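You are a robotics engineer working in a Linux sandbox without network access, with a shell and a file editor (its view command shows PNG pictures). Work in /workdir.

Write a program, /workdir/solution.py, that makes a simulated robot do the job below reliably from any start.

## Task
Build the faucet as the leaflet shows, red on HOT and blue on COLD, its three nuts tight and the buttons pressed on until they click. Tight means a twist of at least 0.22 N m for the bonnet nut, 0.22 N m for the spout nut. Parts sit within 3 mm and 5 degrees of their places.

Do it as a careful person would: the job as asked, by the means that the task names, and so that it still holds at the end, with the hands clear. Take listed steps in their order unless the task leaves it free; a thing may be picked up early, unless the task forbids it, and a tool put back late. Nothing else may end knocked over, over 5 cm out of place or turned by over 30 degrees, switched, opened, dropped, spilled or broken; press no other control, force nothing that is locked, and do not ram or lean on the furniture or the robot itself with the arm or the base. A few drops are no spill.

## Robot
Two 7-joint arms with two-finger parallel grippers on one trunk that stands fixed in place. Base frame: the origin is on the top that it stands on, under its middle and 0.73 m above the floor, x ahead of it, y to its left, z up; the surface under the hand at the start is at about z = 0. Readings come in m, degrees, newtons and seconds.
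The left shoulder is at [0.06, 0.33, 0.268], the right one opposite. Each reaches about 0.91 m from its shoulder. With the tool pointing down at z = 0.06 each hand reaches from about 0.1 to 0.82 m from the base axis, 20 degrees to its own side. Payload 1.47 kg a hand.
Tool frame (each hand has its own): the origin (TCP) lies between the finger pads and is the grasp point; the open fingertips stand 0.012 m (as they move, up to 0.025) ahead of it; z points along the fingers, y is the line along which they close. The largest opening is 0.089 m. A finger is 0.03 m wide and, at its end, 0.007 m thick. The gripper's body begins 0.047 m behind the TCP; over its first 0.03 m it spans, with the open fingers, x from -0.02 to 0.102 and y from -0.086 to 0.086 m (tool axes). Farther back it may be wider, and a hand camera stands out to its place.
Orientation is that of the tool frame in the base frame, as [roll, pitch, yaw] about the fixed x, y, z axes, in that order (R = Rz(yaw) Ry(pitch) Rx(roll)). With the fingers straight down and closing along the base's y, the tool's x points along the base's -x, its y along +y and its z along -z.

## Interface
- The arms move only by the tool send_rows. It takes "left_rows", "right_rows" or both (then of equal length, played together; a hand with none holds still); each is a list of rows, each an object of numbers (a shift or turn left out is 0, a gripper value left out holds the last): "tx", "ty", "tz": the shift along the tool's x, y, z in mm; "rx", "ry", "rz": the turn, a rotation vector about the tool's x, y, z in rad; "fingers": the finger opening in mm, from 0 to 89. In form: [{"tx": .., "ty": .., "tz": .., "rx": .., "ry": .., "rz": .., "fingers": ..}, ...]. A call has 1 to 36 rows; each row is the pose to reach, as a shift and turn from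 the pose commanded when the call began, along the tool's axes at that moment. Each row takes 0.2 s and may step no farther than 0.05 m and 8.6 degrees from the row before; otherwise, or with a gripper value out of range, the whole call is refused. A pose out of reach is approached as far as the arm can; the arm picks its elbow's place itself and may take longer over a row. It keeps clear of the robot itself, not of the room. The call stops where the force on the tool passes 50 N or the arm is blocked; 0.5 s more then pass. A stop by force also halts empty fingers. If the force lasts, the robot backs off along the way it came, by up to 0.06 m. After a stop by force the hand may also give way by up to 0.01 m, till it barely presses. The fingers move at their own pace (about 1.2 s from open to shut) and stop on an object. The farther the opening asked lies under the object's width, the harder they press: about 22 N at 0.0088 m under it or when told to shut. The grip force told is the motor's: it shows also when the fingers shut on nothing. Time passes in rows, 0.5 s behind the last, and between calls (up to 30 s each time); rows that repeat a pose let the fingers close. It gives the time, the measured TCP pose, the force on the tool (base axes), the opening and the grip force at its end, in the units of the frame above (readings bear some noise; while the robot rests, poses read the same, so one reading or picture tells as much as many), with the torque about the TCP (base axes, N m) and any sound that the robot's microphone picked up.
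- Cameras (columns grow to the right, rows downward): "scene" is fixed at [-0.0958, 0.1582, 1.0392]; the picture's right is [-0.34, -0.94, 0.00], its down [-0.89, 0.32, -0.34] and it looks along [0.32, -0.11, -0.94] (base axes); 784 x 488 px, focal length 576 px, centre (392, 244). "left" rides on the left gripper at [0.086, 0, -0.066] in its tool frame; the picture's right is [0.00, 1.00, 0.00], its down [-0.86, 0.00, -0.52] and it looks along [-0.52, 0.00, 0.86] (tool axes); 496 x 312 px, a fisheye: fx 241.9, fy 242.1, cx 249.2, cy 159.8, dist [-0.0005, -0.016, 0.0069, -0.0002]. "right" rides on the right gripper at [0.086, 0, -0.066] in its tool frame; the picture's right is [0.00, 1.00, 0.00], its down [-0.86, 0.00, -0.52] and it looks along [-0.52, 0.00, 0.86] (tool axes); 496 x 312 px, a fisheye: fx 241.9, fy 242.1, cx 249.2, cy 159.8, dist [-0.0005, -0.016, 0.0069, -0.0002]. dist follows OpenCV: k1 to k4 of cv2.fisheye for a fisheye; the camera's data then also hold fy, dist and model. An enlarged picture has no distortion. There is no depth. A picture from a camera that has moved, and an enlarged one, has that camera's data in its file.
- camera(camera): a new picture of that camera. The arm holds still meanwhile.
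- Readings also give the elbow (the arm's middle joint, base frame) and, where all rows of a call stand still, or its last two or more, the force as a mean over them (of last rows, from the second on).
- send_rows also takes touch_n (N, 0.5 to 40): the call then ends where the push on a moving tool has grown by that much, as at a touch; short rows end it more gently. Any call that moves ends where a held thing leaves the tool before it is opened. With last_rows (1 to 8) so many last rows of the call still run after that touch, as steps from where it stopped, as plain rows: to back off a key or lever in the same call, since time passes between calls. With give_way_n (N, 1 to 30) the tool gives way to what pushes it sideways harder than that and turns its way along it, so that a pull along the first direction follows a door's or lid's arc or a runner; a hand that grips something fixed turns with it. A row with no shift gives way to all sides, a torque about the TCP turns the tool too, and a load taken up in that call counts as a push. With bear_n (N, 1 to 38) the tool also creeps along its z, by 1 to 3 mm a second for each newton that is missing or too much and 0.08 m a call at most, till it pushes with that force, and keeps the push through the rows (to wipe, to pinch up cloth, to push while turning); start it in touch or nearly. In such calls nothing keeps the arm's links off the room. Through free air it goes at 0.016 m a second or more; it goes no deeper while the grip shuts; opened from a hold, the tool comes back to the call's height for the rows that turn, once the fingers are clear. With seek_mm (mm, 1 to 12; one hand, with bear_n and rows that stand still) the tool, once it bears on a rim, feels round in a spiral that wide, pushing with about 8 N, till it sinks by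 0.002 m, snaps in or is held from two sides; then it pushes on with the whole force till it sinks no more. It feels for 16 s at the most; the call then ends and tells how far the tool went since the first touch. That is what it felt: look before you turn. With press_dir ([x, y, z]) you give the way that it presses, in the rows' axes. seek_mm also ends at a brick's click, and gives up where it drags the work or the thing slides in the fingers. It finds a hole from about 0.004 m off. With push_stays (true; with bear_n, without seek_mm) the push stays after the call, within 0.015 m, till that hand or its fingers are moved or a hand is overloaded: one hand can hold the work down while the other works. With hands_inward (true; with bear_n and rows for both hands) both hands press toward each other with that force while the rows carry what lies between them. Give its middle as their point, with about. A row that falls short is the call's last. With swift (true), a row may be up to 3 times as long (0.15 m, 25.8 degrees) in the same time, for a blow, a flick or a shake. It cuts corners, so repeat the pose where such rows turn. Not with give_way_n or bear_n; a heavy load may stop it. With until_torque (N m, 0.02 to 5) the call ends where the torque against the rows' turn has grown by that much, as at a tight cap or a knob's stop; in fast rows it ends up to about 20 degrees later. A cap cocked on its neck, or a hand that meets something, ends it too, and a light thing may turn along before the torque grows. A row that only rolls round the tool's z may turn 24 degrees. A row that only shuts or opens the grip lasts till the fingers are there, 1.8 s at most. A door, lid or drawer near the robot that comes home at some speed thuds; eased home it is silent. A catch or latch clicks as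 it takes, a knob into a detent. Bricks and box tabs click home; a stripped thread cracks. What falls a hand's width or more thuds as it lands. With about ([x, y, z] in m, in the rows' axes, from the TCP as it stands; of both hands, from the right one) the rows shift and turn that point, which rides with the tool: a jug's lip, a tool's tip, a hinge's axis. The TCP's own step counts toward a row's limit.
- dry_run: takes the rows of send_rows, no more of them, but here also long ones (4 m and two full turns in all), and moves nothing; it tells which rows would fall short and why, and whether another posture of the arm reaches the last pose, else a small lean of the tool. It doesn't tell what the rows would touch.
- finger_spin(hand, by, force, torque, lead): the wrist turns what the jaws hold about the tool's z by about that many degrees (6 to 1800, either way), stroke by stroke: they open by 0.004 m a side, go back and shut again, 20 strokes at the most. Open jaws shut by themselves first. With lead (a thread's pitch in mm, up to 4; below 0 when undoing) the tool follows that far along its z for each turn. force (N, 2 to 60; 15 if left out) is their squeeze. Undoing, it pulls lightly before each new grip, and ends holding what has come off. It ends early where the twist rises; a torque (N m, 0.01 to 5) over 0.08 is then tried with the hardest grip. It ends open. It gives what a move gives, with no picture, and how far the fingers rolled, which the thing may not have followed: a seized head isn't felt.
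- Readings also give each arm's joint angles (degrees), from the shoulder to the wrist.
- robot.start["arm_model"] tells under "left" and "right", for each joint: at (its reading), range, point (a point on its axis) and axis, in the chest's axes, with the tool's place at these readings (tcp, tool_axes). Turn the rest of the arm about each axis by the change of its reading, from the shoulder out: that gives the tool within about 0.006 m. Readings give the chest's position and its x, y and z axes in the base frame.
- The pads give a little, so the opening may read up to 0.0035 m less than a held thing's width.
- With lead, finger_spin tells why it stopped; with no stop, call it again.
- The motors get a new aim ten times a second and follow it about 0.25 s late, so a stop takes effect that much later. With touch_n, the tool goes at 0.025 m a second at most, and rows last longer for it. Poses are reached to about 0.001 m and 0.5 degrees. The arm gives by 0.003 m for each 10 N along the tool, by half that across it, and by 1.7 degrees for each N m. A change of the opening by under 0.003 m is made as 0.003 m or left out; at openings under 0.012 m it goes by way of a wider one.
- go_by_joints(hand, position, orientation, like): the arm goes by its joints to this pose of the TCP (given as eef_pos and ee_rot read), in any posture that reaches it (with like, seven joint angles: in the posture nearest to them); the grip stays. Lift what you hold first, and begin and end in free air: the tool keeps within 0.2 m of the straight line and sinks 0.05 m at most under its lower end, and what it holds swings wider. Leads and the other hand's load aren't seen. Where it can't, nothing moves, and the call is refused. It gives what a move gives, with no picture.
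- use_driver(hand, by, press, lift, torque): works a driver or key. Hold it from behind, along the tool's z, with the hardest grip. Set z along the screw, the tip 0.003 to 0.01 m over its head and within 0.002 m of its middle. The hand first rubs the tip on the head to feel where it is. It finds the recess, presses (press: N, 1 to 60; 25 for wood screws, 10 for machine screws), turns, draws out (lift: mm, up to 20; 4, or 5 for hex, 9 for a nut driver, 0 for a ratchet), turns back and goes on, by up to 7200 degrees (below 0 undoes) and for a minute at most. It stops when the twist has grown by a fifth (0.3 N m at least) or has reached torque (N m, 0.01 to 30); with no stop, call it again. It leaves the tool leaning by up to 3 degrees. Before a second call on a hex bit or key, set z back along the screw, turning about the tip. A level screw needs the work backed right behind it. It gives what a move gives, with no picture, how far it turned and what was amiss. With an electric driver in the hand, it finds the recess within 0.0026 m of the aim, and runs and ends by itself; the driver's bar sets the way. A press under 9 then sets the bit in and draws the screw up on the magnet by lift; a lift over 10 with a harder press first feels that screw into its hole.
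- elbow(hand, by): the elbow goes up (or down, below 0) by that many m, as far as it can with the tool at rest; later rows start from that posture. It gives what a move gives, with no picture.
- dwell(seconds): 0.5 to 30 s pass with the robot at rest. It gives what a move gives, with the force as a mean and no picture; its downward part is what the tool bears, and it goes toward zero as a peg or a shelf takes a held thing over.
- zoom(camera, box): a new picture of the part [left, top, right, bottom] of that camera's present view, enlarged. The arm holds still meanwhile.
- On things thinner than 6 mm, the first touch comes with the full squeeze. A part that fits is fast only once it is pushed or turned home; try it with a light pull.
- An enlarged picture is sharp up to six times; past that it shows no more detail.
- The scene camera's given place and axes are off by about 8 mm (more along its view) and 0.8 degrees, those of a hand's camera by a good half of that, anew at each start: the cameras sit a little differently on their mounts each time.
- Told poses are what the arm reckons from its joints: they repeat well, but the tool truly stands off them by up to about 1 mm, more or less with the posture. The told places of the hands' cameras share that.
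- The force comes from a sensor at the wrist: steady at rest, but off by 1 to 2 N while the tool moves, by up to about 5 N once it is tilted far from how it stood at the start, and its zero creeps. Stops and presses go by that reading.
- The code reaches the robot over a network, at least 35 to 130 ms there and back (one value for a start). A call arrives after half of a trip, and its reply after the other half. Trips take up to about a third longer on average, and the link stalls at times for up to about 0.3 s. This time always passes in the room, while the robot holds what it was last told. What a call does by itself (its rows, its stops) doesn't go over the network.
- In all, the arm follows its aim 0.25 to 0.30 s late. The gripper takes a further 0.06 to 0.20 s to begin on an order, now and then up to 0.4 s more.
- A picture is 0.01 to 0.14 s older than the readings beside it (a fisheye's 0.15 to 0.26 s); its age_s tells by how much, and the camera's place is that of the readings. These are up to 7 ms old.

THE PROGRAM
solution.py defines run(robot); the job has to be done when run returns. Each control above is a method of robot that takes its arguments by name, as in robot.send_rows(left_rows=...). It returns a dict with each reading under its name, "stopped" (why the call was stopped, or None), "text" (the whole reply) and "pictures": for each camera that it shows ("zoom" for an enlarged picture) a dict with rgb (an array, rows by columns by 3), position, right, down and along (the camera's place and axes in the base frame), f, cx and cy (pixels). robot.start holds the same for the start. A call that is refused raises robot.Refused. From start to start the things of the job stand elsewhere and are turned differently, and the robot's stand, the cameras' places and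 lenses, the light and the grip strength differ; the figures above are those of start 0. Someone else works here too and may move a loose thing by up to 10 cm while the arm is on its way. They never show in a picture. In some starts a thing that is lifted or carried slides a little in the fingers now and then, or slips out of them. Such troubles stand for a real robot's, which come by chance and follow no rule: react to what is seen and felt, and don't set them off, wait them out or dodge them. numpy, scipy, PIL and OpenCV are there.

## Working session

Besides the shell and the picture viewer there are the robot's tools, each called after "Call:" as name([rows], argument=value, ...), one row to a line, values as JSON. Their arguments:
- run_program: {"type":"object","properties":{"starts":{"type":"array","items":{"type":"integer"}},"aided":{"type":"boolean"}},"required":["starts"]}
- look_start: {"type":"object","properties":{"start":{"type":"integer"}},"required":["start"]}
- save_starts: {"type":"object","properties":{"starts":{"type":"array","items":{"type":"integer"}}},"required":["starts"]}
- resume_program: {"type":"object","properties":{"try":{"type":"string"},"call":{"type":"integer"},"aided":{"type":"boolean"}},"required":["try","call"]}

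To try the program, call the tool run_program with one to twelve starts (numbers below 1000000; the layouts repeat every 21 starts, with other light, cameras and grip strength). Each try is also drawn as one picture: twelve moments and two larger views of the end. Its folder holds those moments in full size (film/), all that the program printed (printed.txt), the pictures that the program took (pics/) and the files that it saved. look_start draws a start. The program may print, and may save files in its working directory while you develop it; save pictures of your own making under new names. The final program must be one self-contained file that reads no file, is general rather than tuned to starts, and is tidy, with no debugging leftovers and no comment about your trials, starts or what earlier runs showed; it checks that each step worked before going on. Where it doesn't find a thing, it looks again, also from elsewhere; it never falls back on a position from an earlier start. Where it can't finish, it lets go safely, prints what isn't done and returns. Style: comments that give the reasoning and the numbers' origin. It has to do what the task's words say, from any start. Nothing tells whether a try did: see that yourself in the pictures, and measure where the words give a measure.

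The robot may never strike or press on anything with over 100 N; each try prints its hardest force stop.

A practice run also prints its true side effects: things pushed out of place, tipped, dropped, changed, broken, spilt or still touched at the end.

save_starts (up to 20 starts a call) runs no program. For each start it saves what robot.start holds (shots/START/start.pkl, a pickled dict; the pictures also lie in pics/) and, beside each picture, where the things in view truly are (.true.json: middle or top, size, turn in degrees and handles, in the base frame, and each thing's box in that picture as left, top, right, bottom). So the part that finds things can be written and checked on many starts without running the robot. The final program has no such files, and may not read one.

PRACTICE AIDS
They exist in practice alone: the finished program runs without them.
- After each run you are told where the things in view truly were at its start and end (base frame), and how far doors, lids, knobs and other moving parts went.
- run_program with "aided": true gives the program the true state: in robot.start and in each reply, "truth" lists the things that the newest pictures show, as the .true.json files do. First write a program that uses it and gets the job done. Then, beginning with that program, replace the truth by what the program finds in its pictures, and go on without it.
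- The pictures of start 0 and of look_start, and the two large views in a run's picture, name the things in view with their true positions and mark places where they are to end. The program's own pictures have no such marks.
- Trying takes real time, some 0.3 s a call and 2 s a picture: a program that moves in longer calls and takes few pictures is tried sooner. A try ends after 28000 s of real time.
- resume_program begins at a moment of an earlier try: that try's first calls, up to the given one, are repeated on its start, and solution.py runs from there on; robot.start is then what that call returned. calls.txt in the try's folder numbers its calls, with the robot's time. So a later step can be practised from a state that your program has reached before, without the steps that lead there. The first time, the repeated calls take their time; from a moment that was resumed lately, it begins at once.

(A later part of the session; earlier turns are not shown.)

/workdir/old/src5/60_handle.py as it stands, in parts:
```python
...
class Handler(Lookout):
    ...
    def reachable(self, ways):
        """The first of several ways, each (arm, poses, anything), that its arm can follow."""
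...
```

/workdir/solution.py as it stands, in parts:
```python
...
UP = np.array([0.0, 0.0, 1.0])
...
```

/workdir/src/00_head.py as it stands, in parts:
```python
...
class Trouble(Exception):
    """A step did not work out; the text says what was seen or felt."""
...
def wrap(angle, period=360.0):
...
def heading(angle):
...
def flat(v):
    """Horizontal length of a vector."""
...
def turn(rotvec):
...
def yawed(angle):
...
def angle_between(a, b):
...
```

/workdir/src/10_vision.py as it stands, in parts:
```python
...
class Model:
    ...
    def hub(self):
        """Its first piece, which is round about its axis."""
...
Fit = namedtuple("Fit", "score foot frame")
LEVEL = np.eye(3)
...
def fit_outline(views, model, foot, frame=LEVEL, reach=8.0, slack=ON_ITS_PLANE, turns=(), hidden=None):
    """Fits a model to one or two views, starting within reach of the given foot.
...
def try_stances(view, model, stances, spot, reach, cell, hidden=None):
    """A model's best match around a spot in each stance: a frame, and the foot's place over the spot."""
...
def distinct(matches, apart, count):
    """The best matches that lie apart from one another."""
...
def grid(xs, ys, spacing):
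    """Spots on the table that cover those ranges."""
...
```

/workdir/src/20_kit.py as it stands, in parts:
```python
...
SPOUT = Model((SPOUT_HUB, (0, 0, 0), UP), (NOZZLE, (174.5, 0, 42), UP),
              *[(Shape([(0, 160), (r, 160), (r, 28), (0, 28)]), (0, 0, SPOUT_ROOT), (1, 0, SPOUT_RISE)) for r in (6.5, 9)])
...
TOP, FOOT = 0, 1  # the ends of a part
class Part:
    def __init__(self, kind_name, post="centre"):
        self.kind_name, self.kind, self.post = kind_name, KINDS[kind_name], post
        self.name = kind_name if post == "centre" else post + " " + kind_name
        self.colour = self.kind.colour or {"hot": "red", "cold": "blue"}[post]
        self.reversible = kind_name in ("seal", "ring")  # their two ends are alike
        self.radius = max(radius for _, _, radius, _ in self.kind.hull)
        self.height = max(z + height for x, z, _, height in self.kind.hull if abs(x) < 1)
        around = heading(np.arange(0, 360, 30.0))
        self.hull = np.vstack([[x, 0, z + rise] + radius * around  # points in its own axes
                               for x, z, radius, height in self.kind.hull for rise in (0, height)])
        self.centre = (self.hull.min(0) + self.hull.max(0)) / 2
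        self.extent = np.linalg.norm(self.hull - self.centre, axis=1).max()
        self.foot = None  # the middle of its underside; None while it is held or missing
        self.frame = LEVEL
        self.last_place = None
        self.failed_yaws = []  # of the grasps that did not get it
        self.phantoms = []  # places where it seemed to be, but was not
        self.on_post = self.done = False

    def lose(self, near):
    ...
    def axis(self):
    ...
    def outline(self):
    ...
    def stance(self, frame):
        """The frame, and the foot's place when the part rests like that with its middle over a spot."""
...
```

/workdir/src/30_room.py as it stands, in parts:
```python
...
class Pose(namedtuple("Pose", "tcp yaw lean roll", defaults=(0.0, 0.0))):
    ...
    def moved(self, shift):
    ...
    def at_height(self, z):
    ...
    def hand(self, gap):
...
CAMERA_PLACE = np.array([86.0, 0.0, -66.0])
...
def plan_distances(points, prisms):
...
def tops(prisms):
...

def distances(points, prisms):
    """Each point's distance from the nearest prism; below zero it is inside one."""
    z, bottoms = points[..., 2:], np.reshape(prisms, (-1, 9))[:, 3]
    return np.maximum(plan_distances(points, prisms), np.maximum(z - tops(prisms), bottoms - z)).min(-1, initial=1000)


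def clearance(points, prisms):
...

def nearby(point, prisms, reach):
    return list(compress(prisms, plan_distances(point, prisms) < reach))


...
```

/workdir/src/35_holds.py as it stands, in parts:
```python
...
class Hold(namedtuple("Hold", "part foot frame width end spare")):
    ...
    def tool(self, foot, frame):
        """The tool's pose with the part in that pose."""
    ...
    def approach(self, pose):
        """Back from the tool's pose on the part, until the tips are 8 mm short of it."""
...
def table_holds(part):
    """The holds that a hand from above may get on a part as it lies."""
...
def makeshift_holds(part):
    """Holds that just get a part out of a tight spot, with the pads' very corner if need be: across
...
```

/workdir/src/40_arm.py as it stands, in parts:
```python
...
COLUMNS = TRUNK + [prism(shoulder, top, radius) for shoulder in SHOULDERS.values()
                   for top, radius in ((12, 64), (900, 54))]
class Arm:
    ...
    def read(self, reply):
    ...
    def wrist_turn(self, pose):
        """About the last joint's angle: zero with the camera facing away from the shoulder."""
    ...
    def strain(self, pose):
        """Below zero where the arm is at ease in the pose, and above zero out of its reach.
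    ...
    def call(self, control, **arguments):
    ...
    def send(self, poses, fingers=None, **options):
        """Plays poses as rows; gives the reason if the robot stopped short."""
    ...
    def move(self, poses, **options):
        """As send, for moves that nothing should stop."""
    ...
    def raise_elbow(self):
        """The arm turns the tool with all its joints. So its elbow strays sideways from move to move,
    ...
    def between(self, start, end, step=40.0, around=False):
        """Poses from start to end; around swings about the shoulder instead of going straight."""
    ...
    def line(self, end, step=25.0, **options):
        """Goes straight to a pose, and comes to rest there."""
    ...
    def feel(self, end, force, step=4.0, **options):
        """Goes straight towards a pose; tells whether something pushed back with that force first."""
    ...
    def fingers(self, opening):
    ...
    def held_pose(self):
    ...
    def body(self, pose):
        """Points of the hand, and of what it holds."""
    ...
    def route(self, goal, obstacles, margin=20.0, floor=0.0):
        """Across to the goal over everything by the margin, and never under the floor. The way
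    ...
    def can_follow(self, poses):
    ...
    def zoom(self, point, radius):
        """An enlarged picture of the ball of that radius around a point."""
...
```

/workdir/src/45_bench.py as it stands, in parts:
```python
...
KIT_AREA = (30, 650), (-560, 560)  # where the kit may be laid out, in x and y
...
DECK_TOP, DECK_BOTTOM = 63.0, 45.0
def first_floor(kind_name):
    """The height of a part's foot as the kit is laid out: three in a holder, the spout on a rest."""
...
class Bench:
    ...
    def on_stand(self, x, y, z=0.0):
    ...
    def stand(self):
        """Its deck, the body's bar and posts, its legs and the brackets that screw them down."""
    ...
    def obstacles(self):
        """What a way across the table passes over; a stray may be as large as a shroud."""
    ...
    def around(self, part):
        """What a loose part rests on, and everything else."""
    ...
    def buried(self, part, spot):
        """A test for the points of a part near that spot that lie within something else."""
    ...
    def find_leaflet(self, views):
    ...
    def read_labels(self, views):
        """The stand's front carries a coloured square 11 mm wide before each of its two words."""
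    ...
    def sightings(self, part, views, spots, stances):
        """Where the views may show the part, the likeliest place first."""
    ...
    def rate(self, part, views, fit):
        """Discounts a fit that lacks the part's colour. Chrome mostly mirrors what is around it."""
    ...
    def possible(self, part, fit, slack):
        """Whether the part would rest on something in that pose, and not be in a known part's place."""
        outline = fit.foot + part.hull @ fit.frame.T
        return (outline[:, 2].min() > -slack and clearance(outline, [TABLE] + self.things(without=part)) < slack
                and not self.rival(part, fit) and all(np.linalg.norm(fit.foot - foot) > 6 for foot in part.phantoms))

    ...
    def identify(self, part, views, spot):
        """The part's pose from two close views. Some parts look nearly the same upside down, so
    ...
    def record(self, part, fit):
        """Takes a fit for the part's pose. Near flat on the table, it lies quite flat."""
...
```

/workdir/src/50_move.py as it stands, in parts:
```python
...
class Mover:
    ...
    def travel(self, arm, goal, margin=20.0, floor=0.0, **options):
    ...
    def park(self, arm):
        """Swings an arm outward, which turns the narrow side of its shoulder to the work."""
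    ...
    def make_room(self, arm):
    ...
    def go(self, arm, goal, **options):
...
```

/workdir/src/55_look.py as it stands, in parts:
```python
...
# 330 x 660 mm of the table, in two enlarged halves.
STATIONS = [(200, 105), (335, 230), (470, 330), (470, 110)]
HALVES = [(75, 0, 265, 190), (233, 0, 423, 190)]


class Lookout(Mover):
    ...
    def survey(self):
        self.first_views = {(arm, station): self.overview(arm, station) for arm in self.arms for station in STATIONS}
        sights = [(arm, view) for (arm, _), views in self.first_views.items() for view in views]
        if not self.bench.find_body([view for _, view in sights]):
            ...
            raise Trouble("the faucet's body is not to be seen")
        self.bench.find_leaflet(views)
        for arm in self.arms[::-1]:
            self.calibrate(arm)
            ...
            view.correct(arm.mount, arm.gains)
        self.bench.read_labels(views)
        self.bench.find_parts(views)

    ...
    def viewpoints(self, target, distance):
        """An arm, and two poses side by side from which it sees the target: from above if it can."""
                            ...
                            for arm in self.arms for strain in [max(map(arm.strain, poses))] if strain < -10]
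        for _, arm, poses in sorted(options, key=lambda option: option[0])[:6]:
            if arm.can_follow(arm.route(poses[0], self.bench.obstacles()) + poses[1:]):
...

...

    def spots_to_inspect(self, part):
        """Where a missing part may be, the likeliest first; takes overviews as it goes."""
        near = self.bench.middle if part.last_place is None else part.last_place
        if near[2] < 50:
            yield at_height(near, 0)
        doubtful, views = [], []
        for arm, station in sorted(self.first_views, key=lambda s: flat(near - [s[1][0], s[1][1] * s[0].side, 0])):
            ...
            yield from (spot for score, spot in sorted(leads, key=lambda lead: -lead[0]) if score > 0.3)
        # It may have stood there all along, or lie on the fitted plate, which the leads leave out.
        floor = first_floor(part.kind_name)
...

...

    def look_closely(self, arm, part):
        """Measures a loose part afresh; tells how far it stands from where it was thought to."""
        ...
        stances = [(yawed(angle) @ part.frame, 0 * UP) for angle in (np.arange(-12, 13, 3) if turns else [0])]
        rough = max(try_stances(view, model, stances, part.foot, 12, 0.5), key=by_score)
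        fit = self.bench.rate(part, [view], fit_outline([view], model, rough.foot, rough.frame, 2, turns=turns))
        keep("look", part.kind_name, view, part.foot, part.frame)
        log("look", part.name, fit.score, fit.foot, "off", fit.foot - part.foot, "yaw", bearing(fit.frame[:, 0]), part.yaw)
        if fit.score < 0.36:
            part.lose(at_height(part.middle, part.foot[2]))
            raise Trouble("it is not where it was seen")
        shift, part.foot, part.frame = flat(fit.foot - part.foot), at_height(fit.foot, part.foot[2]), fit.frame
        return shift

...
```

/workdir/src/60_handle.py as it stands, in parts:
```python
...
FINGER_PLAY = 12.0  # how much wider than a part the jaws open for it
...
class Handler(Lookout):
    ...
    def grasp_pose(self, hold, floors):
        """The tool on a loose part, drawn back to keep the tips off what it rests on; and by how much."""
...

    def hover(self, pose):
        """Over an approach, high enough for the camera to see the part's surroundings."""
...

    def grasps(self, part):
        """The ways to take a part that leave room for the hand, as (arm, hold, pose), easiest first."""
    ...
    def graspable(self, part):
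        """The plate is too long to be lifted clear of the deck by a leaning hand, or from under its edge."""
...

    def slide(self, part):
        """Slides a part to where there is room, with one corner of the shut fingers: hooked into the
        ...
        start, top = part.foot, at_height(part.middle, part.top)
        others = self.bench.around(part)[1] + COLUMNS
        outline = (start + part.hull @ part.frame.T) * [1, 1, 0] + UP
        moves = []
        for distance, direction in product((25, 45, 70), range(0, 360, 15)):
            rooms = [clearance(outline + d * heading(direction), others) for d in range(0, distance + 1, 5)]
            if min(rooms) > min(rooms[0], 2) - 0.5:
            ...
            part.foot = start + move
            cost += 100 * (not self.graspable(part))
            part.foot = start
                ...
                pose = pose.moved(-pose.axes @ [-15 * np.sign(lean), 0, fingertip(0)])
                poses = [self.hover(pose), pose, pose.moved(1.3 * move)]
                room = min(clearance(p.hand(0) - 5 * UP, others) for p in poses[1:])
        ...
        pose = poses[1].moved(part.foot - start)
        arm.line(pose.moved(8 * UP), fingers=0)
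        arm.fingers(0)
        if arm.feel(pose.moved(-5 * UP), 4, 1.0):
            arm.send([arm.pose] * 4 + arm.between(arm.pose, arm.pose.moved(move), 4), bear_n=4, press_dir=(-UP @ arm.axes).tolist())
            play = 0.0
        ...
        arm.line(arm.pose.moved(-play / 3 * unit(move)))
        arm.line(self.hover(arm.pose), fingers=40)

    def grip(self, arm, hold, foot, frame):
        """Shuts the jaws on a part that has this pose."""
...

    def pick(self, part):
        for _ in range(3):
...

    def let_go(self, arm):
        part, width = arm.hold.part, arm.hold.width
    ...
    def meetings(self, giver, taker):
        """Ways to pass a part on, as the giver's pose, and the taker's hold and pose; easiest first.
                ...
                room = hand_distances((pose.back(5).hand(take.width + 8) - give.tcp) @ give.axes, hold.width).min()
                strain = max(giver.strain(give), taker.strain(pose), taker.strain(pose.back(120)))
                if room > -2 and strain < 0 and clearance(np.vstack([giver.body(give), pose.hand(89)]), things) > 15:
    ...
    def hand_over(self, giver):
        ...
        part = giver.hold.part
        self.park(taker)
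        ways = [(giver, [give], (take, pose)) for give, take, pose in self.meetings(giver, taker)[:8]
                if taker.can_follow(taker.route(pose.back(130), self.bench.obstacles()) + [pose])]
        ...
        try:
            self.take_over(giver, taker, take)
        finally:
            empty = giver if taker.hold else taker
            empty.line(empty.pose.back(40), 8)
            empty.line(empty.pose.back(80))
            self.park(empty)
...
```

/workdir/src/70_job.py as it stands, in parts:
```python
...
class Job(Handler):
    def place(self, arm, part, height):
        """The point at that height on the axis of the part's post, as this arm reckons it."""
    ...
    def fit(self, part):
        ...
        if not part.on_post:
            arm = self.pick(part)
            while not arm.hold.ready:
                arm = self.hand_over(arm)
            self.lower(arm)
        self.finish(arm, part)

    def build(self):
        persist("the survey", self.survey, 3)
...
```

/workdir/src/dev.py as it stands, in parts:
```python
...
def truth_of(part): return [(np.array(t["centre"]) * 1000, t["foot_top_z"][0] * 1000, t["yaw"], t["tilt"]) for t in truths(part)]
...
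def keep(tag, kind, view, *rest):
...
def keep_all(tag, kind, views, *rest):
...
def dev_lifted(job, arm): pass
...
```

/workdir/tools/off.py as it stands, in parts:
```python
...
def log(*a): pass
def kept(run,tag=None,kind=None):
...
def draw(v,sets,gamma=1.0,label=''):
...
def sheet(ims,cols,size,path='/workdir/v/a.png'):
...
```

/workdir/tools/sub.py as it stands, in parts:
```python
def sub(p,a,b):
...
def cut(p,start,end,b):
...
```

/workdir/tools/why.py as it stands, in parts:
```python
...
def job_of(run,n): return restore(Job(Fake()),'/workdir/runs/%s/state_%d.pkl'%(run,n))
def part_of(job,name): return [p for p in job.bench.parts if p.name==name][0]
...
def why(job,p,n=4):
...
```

```bash
cd /workdir && grep -h "] mount" runs/035*/log.txt runs/036*/log.txt | sed -E 's/.*mount //; s/  */ /g' | cut -c1-140; grep -h "] met " runs/036*/log.txt | sed -E 's/  */ /g' | cut -c1-150
```

```text
right [ 2.6 -4.6 3. -4.2 -5.5 -7.2] 1=[310.2 102.7 109.2] 0=[310.6 0.6 125. ] -1=[ 310.9 -101.1 109.2] 9 0.19
left [-3.2 4.4 -0.6 11.7 -9.8 -1.8] 1=[309.4 101.7 109.2] 0=[309.2 -0.6 125. ] -1=[ 309.4 -102.4 109.2] 9 0.16
right [-0.2 -3. 4.7 -8.4 2. 6.8] 1=[309.6 103.2 109.2] 0=[310. 1.1 125. ] -1=[ 310.1 -100.9 109.2] 9 0.21
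left [ 2.6 -1. -2.9 -17.4 -2.6 4.9] 1=[310.2 101. 109.2] 0=[310.1 -0.9 125. ] -1=[ 309.3 -103.2 109.2] 9 0.18
right [ 1.4 3. -0.2 0.1 3.2 5.8] 1=[308.5 101.4 109.2] 0=[308.4 -0.6 125. ] -1=[ 308.3 -102.1 109.2] 9 0.12
left [ 1.9 -0.9 -5.2 1.2 -1.9 4.1] 1=[310.2 102.6 109.2] 0=[310.2 0.9 125. ] -1=[ 310.5 -101.2 109.2] 9 0.13
right [ 0.3 -0.2 -3.9 0.1 -1.3 9.4] 1=[361.2 52.9 109.2] 0=[361.3 -49.2 125. ] -1=[ 361.2 -151.1 109.2] 9 0.14
left [-3.4 -3.4 -0.9 -1.3 -5. 5.7] 1=[360.5 51.6 109.2] 0=[360.5 -50.2 125. ] -1=[ 360.4 -152.2 109.2] 9 0.12
right [-0.6 -4.6 1.8 -4.7 -3.5 2.9] 1=[310.3 101.7 109.2] 0=[310.4 -0.1 125. ] -1=[ 310.3 -102.1 109.2] 9 0.14
left [ 3.2 -3.6 2.4 2. 4.5 9.5] 1=[310. 101.8 109.2] 0=[309.7 -0.1 125. ] -1=[ 309.6 -102.2 109.2] 9 0.16
right [-0.9 -2.1 -9.1 6. -3.1 -1.1] 1=[360.8 51. 109.2] 0=[360.6 -50.8 125. ] -1=[ 360.5 -152.6 109.2] 9 0.14
left [-0.2 -0.2 -0.9 -0.7 5.3 6.3] 1=[359.9 51.1 109.2] 0=[359.2 -51.2 125. ] -1=[ 358.7 -153.5 109.2] 9 0.20
right [-2.9 3.2 -7. -4.7 1.5 -2.1] 1=[359.7 52.8 109.2] 0=[359.6 -49.2 125. ] -1=[ 359.7 -151. 109.2] 9 0.15
left [ 1.6 6.6 -10.8 4.7 -1.9 -10.5] 1=[360.6 51.8 109.2] 0=[360.4 -50.2 125. ] -1=[ 360.7 -152.2 109.2] 9 0.20
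right [-0.1 -2.5 2.9 1. 1.5 3.4] 1=[310.1 101.7 109.2] 0=[310.1 -0.3 125. ] -1=[ 310.5 -102.3 109.2] 9 0.15
left [ 5.4 6.9 7.3 5.7 -2.2 5.7] 1=[309.6 101.1 109.2] 0=[309.4 -0.9 125. ] -1=[ 309.5 -102.8 109.2] 9 0.13
[335 472s] met diverter 0.82 off [2.1 0.6 1.6] 1.85 TRUE shift [2. 1.6 0.4] tilt 134
[361 507s] met diverter 0.63 off [-2.2 2.1 1.5] 1.22 TRUE shift [0.8 0.2 1.2] tilt 90
[522 795s] met hot cartridge 0.40 off [ 1.7 -1.4 3.3] 0.46 TRUE shift [ 2.3 2.6 -2.4] tilt 38
[673 1023s] met hot bonnet nut 0.57 off [ 0.7 -0.1 0.7] 0.46 TRUE shift [ 0.5 -0.9 -0.9] tilt 81
[153 217s] met plate 0.63 off [0.3 2.4 1.1] 0.28 TRUE shift [ 1.4 -1. 0.7] tilt 90
[383 558s] met cold cartridge 0.45 off [-1.4 -3.1 2.6] 1.54 TRUE shift [ 0.8 -0.4 -1.6] tilt 102
[413 591s] met cold cartridge 0.73 off [0.5 1.3 0.4] 1.59 TRUE shift [1.4 0.6 0.1] tilt 88
[609 1001s] met cold bonnet nut 0.65 off [-1.6 -2.8 -0.8] 0.96 TRUE shift [3.1 1. 0.8] tilt 90
[325 469s] met hot cartridge 0.38 off [-0.2 -3. 2.4] 0.83 TRUE shift [1.2 0.7 2.7] tilt 103
[355 502s] met hot cartridge 0.69 off [ 0.5 0.5 -0.7] 0.71 TRUE shift [ 0.2 -0.4 -0.3] tilt 91
[468 657s] met ring 0.76 off [-1.3 1.3 -0.8] 1.94 TRUE shift [-0.7 0.2 -0.5] tilt 47
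[494 690s] met ring 0.78 off [-1.3 -2.1 -0.6] 1.92 TRUE shift [ 2.6 0.7 -0.3] tilt 88
[573 812s] met hot bonnet nut 0.54 off [-0.1 -0.1 0.3] 0.87 TRUE shift [ 0.9 -0.7 -0.6] tilt 90
[705 1174s] met spout 0.47 off [20.8 7.1 4.7] 2.08 TRUE shift [-22.4 -5.1 4.9] tilt 56
[1093 1894s] met cold handle 0.57 off [-0.7 -2.2 -1.6] 1.22 TRUE shift [3.6 1. 0.1] tilt 90
```

```bash
cd /workdir && python3 - <<'E'
exec(open('/workdir/tools/sub.py').read())
sub('45_bench.py','''                and not self.rival(part, fit) and all(np.linalg.norm(fit.foot - foot) > 6 for foot in part.phantoms))''','''                and not self.rival(part, fit))''')
sub('20_kit.py','''        self.phantoms = []  # places where it seemed to be, but was not
''','''        self.found_at = []
''')
sub('30_room.py','''def distances(points, prisms):''','''def bottoms(prisms):
    return np.reshape(prisms, (-1, 9))[:, 3]


def distances(points, prisms):''')
sub('30_room.py','''    z, bottoms = points[..., 2:], np.reshape(prisms, (-1, 9))[:, 3]
    return np.maximum(plan_distances(points, prisms), np.maximum(z - tops(prisms), bottoms - z)).min(-1, initial=1000)
''','''    z = points[..., 2:]
    return np.maximum(plan_distances(points, prisms), np.maximum(z - tops(prisms), bottoms(prisms) - z)).min(-1, initial=1000)
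''')
sub('30_room.py','''def nearby(''','''def roofed(points, prisms):
    """Whether anything is in the way above the points."""
    return np.any((plan_distances(points, prisms) < 2) & (points[..., 2:] < bottoms(prisms)))


def nearby(''')
# ---- look
sub('55_look.py','STATIONS = [(200, 105), (335, 230), (470, 330), (470, 110)]','STATIONS = [(40, 130), (200, 105), (335, 230), (470, 330), (470, 110)]')
cut('55_look.py','        for _, arm, poses in sorted(options, key=lambda option: option[0])[:6]:','    def spots_to_inspect','''        return [(arm, poses, None) for _, arm, poses in sorted(options, key=lambda option: option[0])]

    def inspect(self, part, spot):
        """The part's best fit near a spot, whichever way up, from close views."""
        best, reach = Fit(0.0, spot, LEVEL), max(35, part.extent)
        ways = self.viewpoints(spot + 10 * UP, 150 + 1.3 * part.extent)
        if not ways:
            return best
        arm, poses, _ = self.reachable(ways)
        self.go(arm, poses[0], fingers=89)
        levels = self.bench.levels(part, spot)
        wide = arm.zoom(spot + 10 * UP, 0.6 * part.extent + reach + 3 * len(levels))
        keep("wide", part.name, wide, spot, truth_of(part))
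        matches = [(fit, None) for fit in self.bench.matches(part, wide, levels, reach, 0.7) if fit.score > 0.25]
        for rough, _ in distinct(matches, 1.5 * part.extent, 2):
            middle, views = rough.foot + rough.frame @ part.centre, []
            for pose in poses:
                arm.line(pose, 40)
                views.append(arm.zoom(middle, part.extent + 16))
            poses.reverse()
            fit = self.bench.identify(part, views, rough.foot - part.stance(rough.frame)[1])
            keep_all("pair", part.name, views, rough.foot - part.stance(rough.frame)[1], truth_of(part))
            log("inspect", part.name, spot, rough.score, "->", fit.score, fit.foot + fit.frame @ part.centre, "tilt", angle_between(fit.frame[:, 2], UP), truth_of(part))
            # Where it was found before and could not be had, it may have been something else.
            doubt = 0.8 ** sum(np.linalg.norm(fit.foot - foot) < 6 for foot in part.found_at)
            best = max(best, fit._replace(score=fit.score * doubt), key=by_score)
            if best.score > SURE:
                break
        log(*(["not at", spot] if not matches else ["dry ok"]))
        return best

''')
sub('55_look.py','HALVES = [(75, 0, 265, 190), (233, 0, 423, 190)]\n','''HALVES = [(75, 0, 265, 190), (233, 0, 423, 190)]
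SURE = 0.55  # in two close views a part scores 0.6 or more unless it is partly hidden, and clutter under 0.5
''')
cut('55_look.py','        if near[2] < 50:','        doubtful, views','''        if plan_distances(near, self.bench.stand()).min() < 0 and near[2] > 50:
            yield at_height(near, DECK_TOP + 14)
        elif near[2] < 70:
            yield at_height(near, 0)
''')
cut('55_look.py','        # It may have stood there all along','    def look_closely','''        # It may have stood there all along, lie on the fitted parts, which the leads leave out, or under the deck.
        floor = first_floor(part.kind_name)
        doubtful += [(fit.score - 0.2, at_height(fit.foot + fit.frame @ part.centre, floor))
                     for fit in self.bench.sightings(part, views, grid(*KIT_AREA, 36), [(LEVEL, floor * UP)])]
        places = [self.bench.on_stand(0, y, DECK_TOP + 14) for y in (-116, -58, 0, 58, 116)] \\
            + [self.bench.on_stand(-25, y) for y in (-90, -30, 30, 90)]
        doubtful += [(0.4 - flat(place - near) / 1500 - 0.1 * (place[2] == 0), place) for place in places]
        yield from (spot for _, spot in sorted(doubtful, key=lambda lead: -lead[0])[:24])

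    def find(self, part):
        self.bench.strays, tried, best = [], [], Fit(0.0, None, None)
        for spot in self.spots_to_inspect(part):
            if all(np.linalg.norm(spot - other) > 15 for other in tried):
                tried.append(spot)
                best = max(best, self.inspect(part, spot), key=by_score)
                if best.score > SURE:
                    break
        if best.score < 0.33:
            raise Trouble("it is nowhere to be seen")
        part.found_at.append(best.foot)
        self.bench.record(part, best)

''')
cut('55_look.py','        rough = max(try_stances(view, model, stances, part.foot','        keep("look"','''        hidden = self.bench.buried(part, part.foot)
        rough = max(try_stances(view, model, stances, part.foot, 12, 0.5, hidden), key=by_score, default=Fit(0, part.foot, part.frame))
        fit = self.bench.rate(part, [view], fit_outline([view], model, rough.foot, rough.frame, 2, turns=turns, hidden=hidden))
''')
sub('55_look.py','''            part.lose(at_height(part.middle, part.foot[2]))
            raise Trouble("it is not where it was seen")''','''            part.lose(part.middle)
            raise Trouble("it is not where it was seen")''')
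sub('55_look.py','''        self.bench.find_leaflet(views)
        for arm in self.arms[::-1]:''','''        for arm in self.arms[::-1]:''')
sub('55_look.py','''        self.bench.read_labels(views)''','''        self.bench.find_leaflet(views)
        self.bench.read_labels(views)''')
# ---- handle
cut('60_handle.py','    def hover(','    def slide(','''    def grasps(self, part, holds):
        """The ways to take a part that leave room for the hand, easiest first. Each is an arm, the
        poses from which it looks at the part and at which it grips, and the hold."""
        floors, things = self.bench.around(part)
        things = nearby(part.middle, things, 250)
        top, options = at_height(part.middle, part.top), []
        for hold in holds:
            pose, back = self.grasp_pose(hold, floors)
            poses, room = [pose], np.inf
            while back <= hold.spare and room > 1.5 and len(poses) < 9:
                points = poses[-1].hand(hold.width + FINGER_PLAY)
                room = min(room, clearance(points, things), clearance(points, COLUMNS) - 4,
                           np.inf if clearance(points, floors) > 0 else 0)
                # It backs along the fingers' line, until the camera has a view and nothing is overhead.
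                if len(poses) > 3 and not roofed(points, things):
                    break
                poses.append(poses[-1].back(28) if poses[1:] else hold.approach(pose))
            if not (3 < len(poses) < 9 and room > 1.5):
                continue
            hover = poses[-1]
            sight = clearance(np.linspace(top, hover.tcp + hover.axes @ CAMERA_PLACE, 12)[1:], things + COLUMNS)
            # In degrees of lean, roughly: room for the fingers and for the camera's view count most.
            cost = (angle_between(pose.axes[:, 2], -UP) * 0.5 + abs(wrap(hold.pitch, 90)) * (0.5 + 8 / part.height)
                    + 2 * max(0, 10 - room) + np.clip(part.radius - sight, 0, 20) + 0.5 * abs(hold.width - part.kind.widths[hold.end or TOP])
                    + 100 * (not hold.ready) + 60 * (hold.end == TOP and not hold.ready)
                    + sum(40 for yaw in part.failed_yaws if abs(wrap(pose.yaw - yaw, 180)) < 25))
            options += [(cost + 0.2 * max(0, strain + 30) + 0.02 * abs(arm.wrist_turn(pose)) + 3 * arm.parked
                         + 0.015 * flat(pose.tcp - arm.shoulder), arm, [hover, pose], hold)
                        for arm in self.arms for strain in [max(arm.strain(pose), arm.strain(hover))] if strain <= 0]
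        chosen = []
        for _, arm, (hover, pose), hold in sorted(options, key=lambda option: option[0]):
            if not any(arm is rival and abs(wrap(pose.yaw - other.yaw)) < 40 and abs(pose.lean - other.lean) < 12
                       for rival, (_, other), _ in chosen):
                chosen.append((arm, [hover, pose], hold))
        return chosen

    def proper_grasps(self, part):
        """The plate is too long to be lifted clear of the deck by a leaning hand, or from under its edge."""
        holds = table_holds(part)
        if part.kind_name == "plate" and part.top < 20:
            holds = [hold for hold in holds if abs(wrap(hold.pitch, 180)) < 10 and not roofed(part.outline(), self.bench.stand())]
        return self.grasps(part, holds)

    def unblock(self, part):
        """Makes room around a part: sets a loose neighbour aside, or else slides the part itself."""
        for other in self.bench.parts:
            if other is not part and other.foot is not None and not other.done \\
                    and flat(other.middle - part.middle) < part.extent + other.extent + 50:
                foot, other.foot = other.foot, None
                helps = self.proper_grasps(part)
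                other.foot = foot
                if helps and other.axis[2] > 0.99 and not first_floor(other.kind_name) and self.proper_grasps(other):
                    log("set aside", other.name)
                    return self.set_down(self.pick(other))
        self.slide(part)

''')
sub('60_handle.py','outline = (start + part.hull @ part.frame.T) * [1, 1, 0] + UP','outline = part.outline() * [1, 1, 0] + UP')
sub('60_handle.py','''        others = self.bench.around(part)[1] + COLUMNS
        outline''','''        others = self.bench.around(part)[1] + COLUMNS
        shadows = [thing[:3] + [-np.inf] + thing[4:] for thing in others]  # under the deck there is no room either
        outline''')
sub('60_handle.py','d * heading(direction), others) for d','d * heading(direction), shadows) for d')
sub('60_handle.py','cost += 100 * (not self.graspable(part))','cost += 100 * (not self.proper_grasps(part))')
sub('60_handle.py','poses = [self.hover(pose), pose, pose.moved(1.3 * move)]','poses = [pose.moved(75 * UP), pose, pose.moved(1.3 * move)]')
sub('60_handle.py','''        arm.line(pose.moved(8 * UP), fingers=0)
        arm.fingers(0)
        if arm.feel(pose.moved(-5 * UP), 4, 1.0):''','''        arm.fingers(0)
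        arm.line(pose.moved(25 * UP))
        if arm.feel(pose.moved(-5 * UP), 4, 1.5):''')
sub('60_handle.py','arm.line(self.hover(arm.pose), fingers=40)','arm.line(arm.pose.moved(75 * UP))')
cut('60_handle.py','    def pick(','    def let_go','''    def line_up(self, part):
        """Brings a hand to where it sees that the part is as the grasp was planned for."""
        for _ in range(4):
            ways = self.proper_grasps(part)
            if len(ways) < 3 or part.failed_yaws[1:]:
                ways += self.grasps(part, makeshift_holds(part))
            if not ways:
                self.unblock(part)
                continue
            arm, (hover, _), hold = self.reachable(ways)
            log("plan", part.name, arm.name, hover, "end", hold.end, "pitch", hold.pitch, len(ways))
            self.go(arm, hover, fingers=hold.width + FINGER_PLAY)
            if self.look_closely(arm, part) < 5:
                return arm, hold
        raise Trouble("the hand does not get lined up with it")

    def pick(self, part):
        try:
            arm, hold = self.line_up(part)
        except Trouble:
            part.lose(part.last_place if part.foot is None else part.middle)
            raise
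        pose, _ = self.grasp_pose(hold, self.bench.around(part)[0])
        hover, foot, frame = arm.pose, part.foot, part.frame
        part.failed_yaws.append(pose.yaw)
        part.lose(part.middle)
        try:
            if (arm.feel(hold.approach(pose).back(10), 15, 15) or arm.feel(pose, 8)) and np.linalg.norm(arm.tcp - pose.tcp) > 2.5:
                log("met", arm.tcp - pose.tcp, arm.force)
                raise Trouble("the fingers met something on their way to it")
            self.grip(arm, hold, foot, frame)
            part.failed_yaws = []
            dev_lifted(self, arm)
            if roofed(arm.body(pose), self.bench.things()):
                arm.move([pose.moved(3 * UP)] + arm.between(pose.moved(3 * UP), hover.moved(3 * UP), 6))
                return arm
            arm.send(arm.between(arm.pose, pose.moved(30 * UP), 6))
            if arm.tcp[2] < pose.tcp[2] + 20:  # folded up close to its shoulder, the arm can rise only outward
                log("outward", arm.tcp - pose.tcp, arm.joints)
                arm.line(hover, 6)
        except Trouble:
            arm.line(hover)
            raise
        return arm

    def set_down(self, arm):
        """Puts the held part on the freest spot of the table nearby."""
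        part, hold = arm.hold.part, arm.hold
        rest = turn([0, np.radians(14), 0]) if part.kind_name == "spout" else LEVEL  # on its hub and its nozzle
        things, ways = self.bench.obstacles()[1:] + COLUMNS, []
        spots = grid((150, 500), (-400, 400), 25)
        rooms = plan_distances(spots, things).min(1)
        for index in np.argsort(0.05 * flat(spots - arm.tcp) - np.minimum(rooms, 70))[:25]:
            for yaw in range(0, 360, 30):
                frame, offset = part.stance(yawed(yaw) @ (rest if hold.ready else part.frame))
                pose = hold.tool(spots[index] + offset, frame)
                room = min(clearance(arm.body(p), things) for p in (pose, pose.moved(50 * UP)))
                if room > 10 and arm.strain(pose) < -10 and not roofed(arm.body(pose), things):
                    ways.append((0.05 * flat(pose.tcp - arm.tcp) - min(room, 50) + 0.05 * abs(arm.wrist_turn(pose)), pose))
        _, (above, pose), _ = self.reachable([(arm, [pose.moved(12 * UP), pose], None)
                                              for _, pose in sorted(ways, key=lambda way: way[0])])
        self.go(arm, above)
        for _ in range(2):  # the force's reading may jump by a few newtons as the hand sets off
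            if not arm.feel(pose.moved(-3 * UP), 5, 1.5) or arm.tcp[2] < pose.tcp[2] + 2:
                break
        log("set down", part.name, arm.held_pose()[0], arm.tcp - pose.tcp, arm.force)
        self.let_go(arm)
        arm.line(hold.approach(arm.pose))
        self.bench.record(part, Fit(1.0, part.foot + (pose.tcp[2] - hold.tool(part.foot, part.frame).tcp[2]) * UP, part.frame))

''')
cut('60_handle.py','        self.park(taker)\n        ways','        try:\n            self.take_over','''        for give, take, pose in self.meetings(giver, taker)[:8]:
            self.make_room(giver)
            if giver.can_follow(giver.route(give, self.bench.obstacles())):
                self.go(giver, give)
                giver.raise_elbow()
                if taker.can_follow(taker.route(pose.back(150), self.bench.obstacles()) + [pose]):
                    break
        else:
            raise Trouble("the hands cannot meet")
        log("meet", part.name, give, pose, take.end)
        self.travel(taker, pose.back(150), fingers=89)
        taker.raise_elbow()
''')
sub('60_handle.py','taker.strain(pose.back(120))','taker.strain(pose.back(150))')
sub('60_handle.py','empty.line(empty.pose.back(80))','empty.line(empty.pose.back(100))')
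sub('70_job.py','''            arm = self.pick(part)
            while not arm.hold.ready:''','''            arm = self.pick(part)
            if arm.hold.end is None:
                self.set_down(arm)
                arm = self.pick(part)
            if arm.hold.end is None:
                raise Trouble("it lies so that no hand gets a good hold of it")
            while not arm.hold.ready:''')
E
cat > tools/t37.py <<'E'
exec(open('/workdir/tools/off.py').read())
for run in ('033','034','035','036'):
  for n,k,v,rest in kept(run,'hand','spout'):
    if len(rest)<5 or not rest[4]: continue
    tcp,axes,gap,h,T=rest; foot,frame=tcp+axes@h[0],axes@h[1]
    a=Arm.__new__(Arm); a.tcp,a.axes,a.gap=tcp,axes,gap
    out=[]
    for model in (SPOUT.hub(),SPOUT):
        f=fit_outline([v],model,foot,frame,8,np.diag([6.,2,6]),frame[:,:2].T,a.hides)
        out.append('%.2f shift %s turn %s tilt %.1f e %s'%(f.score,(f.foot-foot)@frame,Rotation.from_matrix(frame.T@f.frame).as_rotvec(degrees=True),angle_between(f.frame[:,2],UP),(f.foot+f.frame@[83,0,41.5]-T[0][0])@frame))
    _print(n,'true tilt',T[0][3],' | '.join(out))
E
python3 tools/t37.py
```

```text
033s26:278 true tilt 0 0.67 shift [ 4.1 -1.1  1.5] turn [-1.5 -7.7 -0.1] tilt 7.7 e [-2.4 -1.1 12.4] | 0.66 shift [-5.1 -0.8  1. ] turn [-1.  11.7  0.4] tilt 11.8 e [  1.3  -0.7 -16.5]
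033s26:299 true tilt 3 0.72 shift [ 0.7 -4.9  2.2] turn [-9.5  1.  -0.4] tilt 9.6 e [-0.1  0.5  4.2] | 0.66 shift [-5.9 -0.   2.9] turn [ 0.7 15.4  0.1] tilt 15.3 e [  0.5  -1.  -16.6]
034s26:278 true tilt 0 0.71 shift [ 2.9 -2.5  0.7] turn [-3.9 -5.9  0.1] tilt 7.1 e [-1.1  0.3  9.5] | 0.69 shift [ 1.3 -2.3  1. ] turn [-3.6 -2.7 -0. ] tilt 4.6 e [-0.1 -0.1  5.5]
034s26:300 true tilt 0 0.72 shift [-2.6 -4.9  2. ] turn [-9.3  4.1 -0.1] tilt 10.2 e [ 1.4  0.6 -4.6] | 0.68 shift [ 0.2 -1.3  0.1] turn [-1.7 -1.4 -0.1] tilt 2.4 e [ 0.4 -0.8  2. ]
035s29:277 true tilt 1 0.60 shift [-2.2  0.2  1.7] turn [ 0.5  3.  -0. ] tilt 3.3 e [ 0.3  0.9 -3.1] | 0.63 shift [-3.7  0.5  2. ] turn [ 1.1  6.3 -0.1] tilt 6.6 e [ 0.7  0.7 -7.7]
035s5:275 true tilt 1 0.75 shift [-4.8 -0.5  1.5] turn [-0.5  9.4  0.2] tilt 9.3 e [  0.3  -0.9 -12.3] | 0.69 shift [-1.9 -1.2  1.2] turn [-2.   3.5 -0.1] tilt 3.8 e [-0.  -0.9 -3.7]
035s6:311 true tilt 0 0.70 shift [-2.5  0.7  0.9] turn [1.4 5.4 0. ] tilt 5.9 e [ 0.4  0.6 -6.8] | 0.68 shift [-2.4 -0.3  0.8] turn [-0.7  5.   0.1] tilt 5.3 e [ 0.4  1.1 -6.3]
036s1:782 true tilt 7 0.69 shift [-0.1  4.  -0.6] turn [6.9 0.4 0.2] tilt 7.1 e [-0.7 -0.4  7.7] | 0.62 shift [-2.4 -0.3 -0.1] turn [-2.   5.7  0. ] tilt 6.2 e [0.5 1.4 0.5]
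036s2:583 true tilt 2 0.53 shift [-6.8  1.   5.9] turn [ 1.  12.4  0.4] tilt 12.5 e [  2.6   2.3 -16.2] | 0.52 shift [-6.6  0.3  5.5] turn [-0.2 12.   0.1] tilt 12.0 e [  2.7   1.9 -16. ]
036s4:717 true tilt 6 0.30 shift [2.6 1.4 3.8] turn [ 0.3  1.  -0. ] tilt 1.4 e [ 7.7  1.7 -6.7] | 0.28 shift [2.6 1.3 3.6] turn [-0.3  1.1 -0. ] tilt 1.6 e [ 7.8  1.9 -7. ]
```

```bash
cd /workdir
cat > tools/t33.py <<'E'
"""identify() on all kept pairs, with the bench as it was"""
exec(open('/workdir/tools/why.py').read().split("if __name__")[0])
def log(*a): pass
def upgraded(job):
    b=job.bench
    def up(L): return [t if len(t)==9 else list(t[:3])+[-np.inf]+list(t[3:]) for t in L]
    b.leaflet,b.holders=up(b.leaflet),up(b.holders); return job
def job_at(key):
    d='%s_start%s'%(key[:3],key[4:].split(':')[0]); c=int(key.split(':')[1])
    n=max(k for k in (int(f.split('_')[-1][:-4]) for f in glob.glob('/workdir/runs/%s/state_*.pkl'%d)) if k<=c)
    return upgraded(job_of(d,n))
def pairs(run):
    K=kept(run,'pair')
    for a,c in zip(K[::2],K[1::2]):
        job=job_at(a[0]); part=part_of(job,a[1]); part.foot=None
        yield a[0],job.bench,part,[a[2],c[2]],a[3][0],a[3][1]
if sys.argv[0].endswith('t33.py'):
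  rows={}
  for run in sys.argv[1].split(','):
    for key,b,part,views,spot,T in pairs(run):
        if len(sys.argv)>2 and not any(w in part.name for w in sys.argv[2].split(',')): continue
        f=b.identify(part,views,spot); mid=f.foot+f.frame@(part.centre if part.kind_name!='spout' else [83,0,41.5])
        t=min(T,key=lambda t:flat(t[0]-spot)) if T else None
        if t is None: s='?%.2f/%d'%(f.score,angle_between(f.frame[:,2],UP))
        elif flat(t[0]-spot)>25 or abs(t[0][2]-spot[2])>70: s='x%.2f'%f.score+(key[3:] if f.score>.4 else '')
        else: s='%s %.2f e%.0f t%d/%d'%(key[3:],f.score,np.linalg.norm(mid-t[0]),round(angle_between(f.frame[:,2],UP)),t[3])
        rows.setdefault(part.kind_name,[]).append(s)
  for k,v in rows.items(): _print(k,' | '.join(v))
E
(time python3 tools/t33.py 036_start1,036_start2) 2>&1 > /tmp/a.txt | grep real & python3 tools/t33.py 036_start3,036_start4 > /tmp/b.txt; wait; cat /tmp/a.txt /tmp/b.txt
```

```text
real	1m55.823s
plate s1:126 0.98 e3 t1/0 | s2:128 0.83 e1 t178/180
diverter x0.34 | x0.11 | x0.08 | x0.06 | x0.32 | x0.16 | x0.17 | x0.06 | x0.32 | x0.22 | x0.09 | x0.26 | s1:299 0.67 e1 t91/90
seal s1:435 0.72 e3 t0/0
cartridge s1:484 0.67 e1 t81/81 | s2:257 0.71 e1 t81/81 | s2:290 0.43 e3 t91/81 | s2:302 0.68 e1 t81/81 | s2:324 0.69 e1 t81/81 | s2:377 0.91 e1 t0/0
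ring s1:592 0.98 e0 t1/0 | s1:615 0.97 e1 t1/180 | s2:419 0.97 e1 t0/0
bonnet nut s1:647 0.64 e1 t150/151 | s1:726 0.84 e2 t1/0 | s2:468 0.81 e2 t2/0 | s2:531 0.83 e2 t1/0
spout s1:771 0.75 e2 t15/14 | x0.35 | s2:572 0.00 e14 t18/17
shroud s1:863 0.82 e1 t179/180
handle s1:978 0.71 e1 t1/0 | x0.00 | x0.00 | x0.24 | x0.00 | x0.00 | x0.00 | x0.20
button s1:1225 0.91 e1 t0/0 | x0.35 | x0.39 | x0.41s2:931 | x0.27
spout nut ?0.77/178
plate s3:148 0.98 e2 t1/0 | s4:110 0.95 e2 t0/2
diverter s3:190 0.65 e1 t89/90 | s4:161 0.86 e1 t1/0 | s4:185 0.69 e2 t89/90 | s4:215 0.70 e1 t91/90
seal s3:233 0.73 e2 t1/180
cartridge s3:298 0.64 e0 t80/81 | s3:320 0.71 e0 t81/81 | s3:342 0.60 e1 t81/81 | s3:346 0.67 e1 t80/81 | s4:297 0.83 e1 t55/56
ring s3:454 0.90 e0 t1/0 | s4:420 0.80 e1 t90/90
bonnet nut x0.35 | x0.41s3:527 | s3:549 0.82 e2 t179/180 | s4:548 0.77 e2 t179/180 | s4:619 0.84 e1 t2/0
handle s3:748 0.57 e1 t2/0 | s4:1046 0.68 e1 t180/180
spout x0.00 | x0.17 | s4:662 0.24 e51 t85/96
shroud x0.12 | s4:822 0.28 e45 t88/29 | x0.00 | x0.28 | x0.00 | x0.12 | x0.16 | x0.19 | x0.27 | x0.13 | s4:937 0.27 e29 t3/29 | x0.64s4:949 | x0.38 | x0.43s4:973 | x0.57s4:986 | x0.46s4:990
```

```bash
cd /workdir && cat > tools/t38.py <<'E'
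"""inspect() offline: wide view -> rough -> identify. args: runs kinds [draw]"""
exec(open('/workdir/tools/t33.py').read())
def inspections(run):
    K=kept(run); 
    for i,k in enumerate(K):
        pass
rows={}; ims=[]
for run in sys.argv[1].split(','):
    W=kept(run,'wide'); P=kept(run,'pair'); call=lambda k:int(k[0].split(':')[1])
    for w in W:
        if not any(x in w[1] for x in sys.argv[2].split(',')): continue
        pr=[p for p in P if 0<call(p)-call(w)<=4]
        if len(pr)<2: continue
        job=job_at(w[0]); b=job.bench; part=part_of(job,w[1]); part.foot=None; spot,T=w[3][:2]; t0=time.time()
        M=[(f,None) for f in b.matches(part,w[2],b.levels(part,spot),max(35,part.extent),0.7) if f.score>0.25]; t1=time.time()
        s=[]; C=part.centre if part.kind_name!='spout' else [83,0,41.5]
        err=lambda f:min([np.linalg.norm(f.foot+f.frame@C-t[0]) for t in T] or [-1])
        for rough,_ in distinct(M,1.5*part.extent,2):
            f=b.identify(part,[p[2] for p in pr[:2]],rough.foot-part.stance(rough.frame)[1])
            s.append('r%.2f e%.0f > %.2f e%.0f t%d'%(rough.score,err(rough),f.score,err(f),angle_between(f.frame[:,2],UP)))
            if len(sys.argv)>3 and (f.score>.3 or err(rough)<25): ims+=[draw(w[2],[ol(w[2],part.kind.model,rough)],label=w[0]),draw(pr[1][2],[ol(pr[1][2],part.kind.model,f)],label='%.2f'%f.score)]
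        near=min([(flat(t[0]-spot),t[3]) for t in T] or [(0,0)])
        _print(w[0],part.name,'true %.0f away t%d'%near,'| %.0fs %.0fs'%(t1-t0,time.time()-t1),' ; '.join(s),flush=True)
if ims: sheet(ims[:16],4,390)
E
python3 tools/t38.py 036_start4 shroud > /tmp/a.txt & python3 tools/t38.py 036_start1,036_start2,036_start4 " spout,spout" 1 | grep -v "spout nut" > /tmp/b.txt; wait; cat /tmp/a.txt /tmp/b.txt
```

```text
036s4:792 cold shroud true 65 away t29 | 9s 6s r0.48 e105 > 0.17 e113 t90 ; r0.27 e105 > 0.15 e104 t74
036s4:818 cold shroud true 19 away t29 | 16s 7s r0.57 e93 > 0.60 e85 t87 ; r0.53 e90 > 0.37 e74 t105
036s4:830 cold shroud true 271 away t0 | 4s 3s r0.63 e296 > 0.00 e307 t89
036s4:854 cold shroud true 287 away t0 | 4s 3s r0.61 e298 > 0.28 e300 t12
036s4:862 cold shroud true 295 away t0 | 7s 5s r0.61 e295 > 0.00 e282 t74 ; r0.49 e302 > 0.16 e301 t76
036s4:878 cold shroud true 331 away t0 | 3s 5s r0.50 e309 > 0.14 e304 t59 ; r0.30 e311 > 0.40 e307 t101
036s4:886 cold shroud true 317 away t0 | 7s 3s r0.58 e305 > 0.16 e306 t131
036s4:907 cold shroud true 66 away t29 | 8s 4s r0.47 e105 > 0.17 e116 t89
036s4:933 cold shroud true 19 away t29 | 16s 6s r0.58 e93 > 0.46 e79 t91 ; r0.53 e107 > 0.27 e76 t101
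036s4:945 cold shroud true 270 away t0 | 4s 4s r0.51 e295 > 0.37 e292 t60
036s4:965 cold shroud true 275 away t0 | 4s 5s r0.56 e297 > 0.38 e296 t62 ; r0.41 e292 > 0.45 e298 t88
036s4:982 cold shroud true 291 away t0 | 3s 5s r0.56 e299 > 0.57 e299 t101 ; r0.35 e296 > 0.37 e298 t85
036s1:767 spout true 0 away t14 | 34s 21s r0.66 e1 > 0.76 e1 t13
036s1:814 spout true 47 away t147 | 11s 26s r0.43 e40 > 0.33 e15 t96 ; r0.42 e78 > 0.26 e33 t96
036s2:568 spout true 74 away t17 | 12s 15s r0.58 e16 > 0.00 e11 t16
036s4:638 spout true 191 away t96 | 34s 13s r0.45 e205 > 0.00 e181 t94 ; r0.32 e157 > 0.19 e161 t86
036s4:658 spout true 14 away t96 | 11s 17s r0.49 e73 > 0.00 e81 t94 ; r0.44 e89 > 0.20 e84 t95
```

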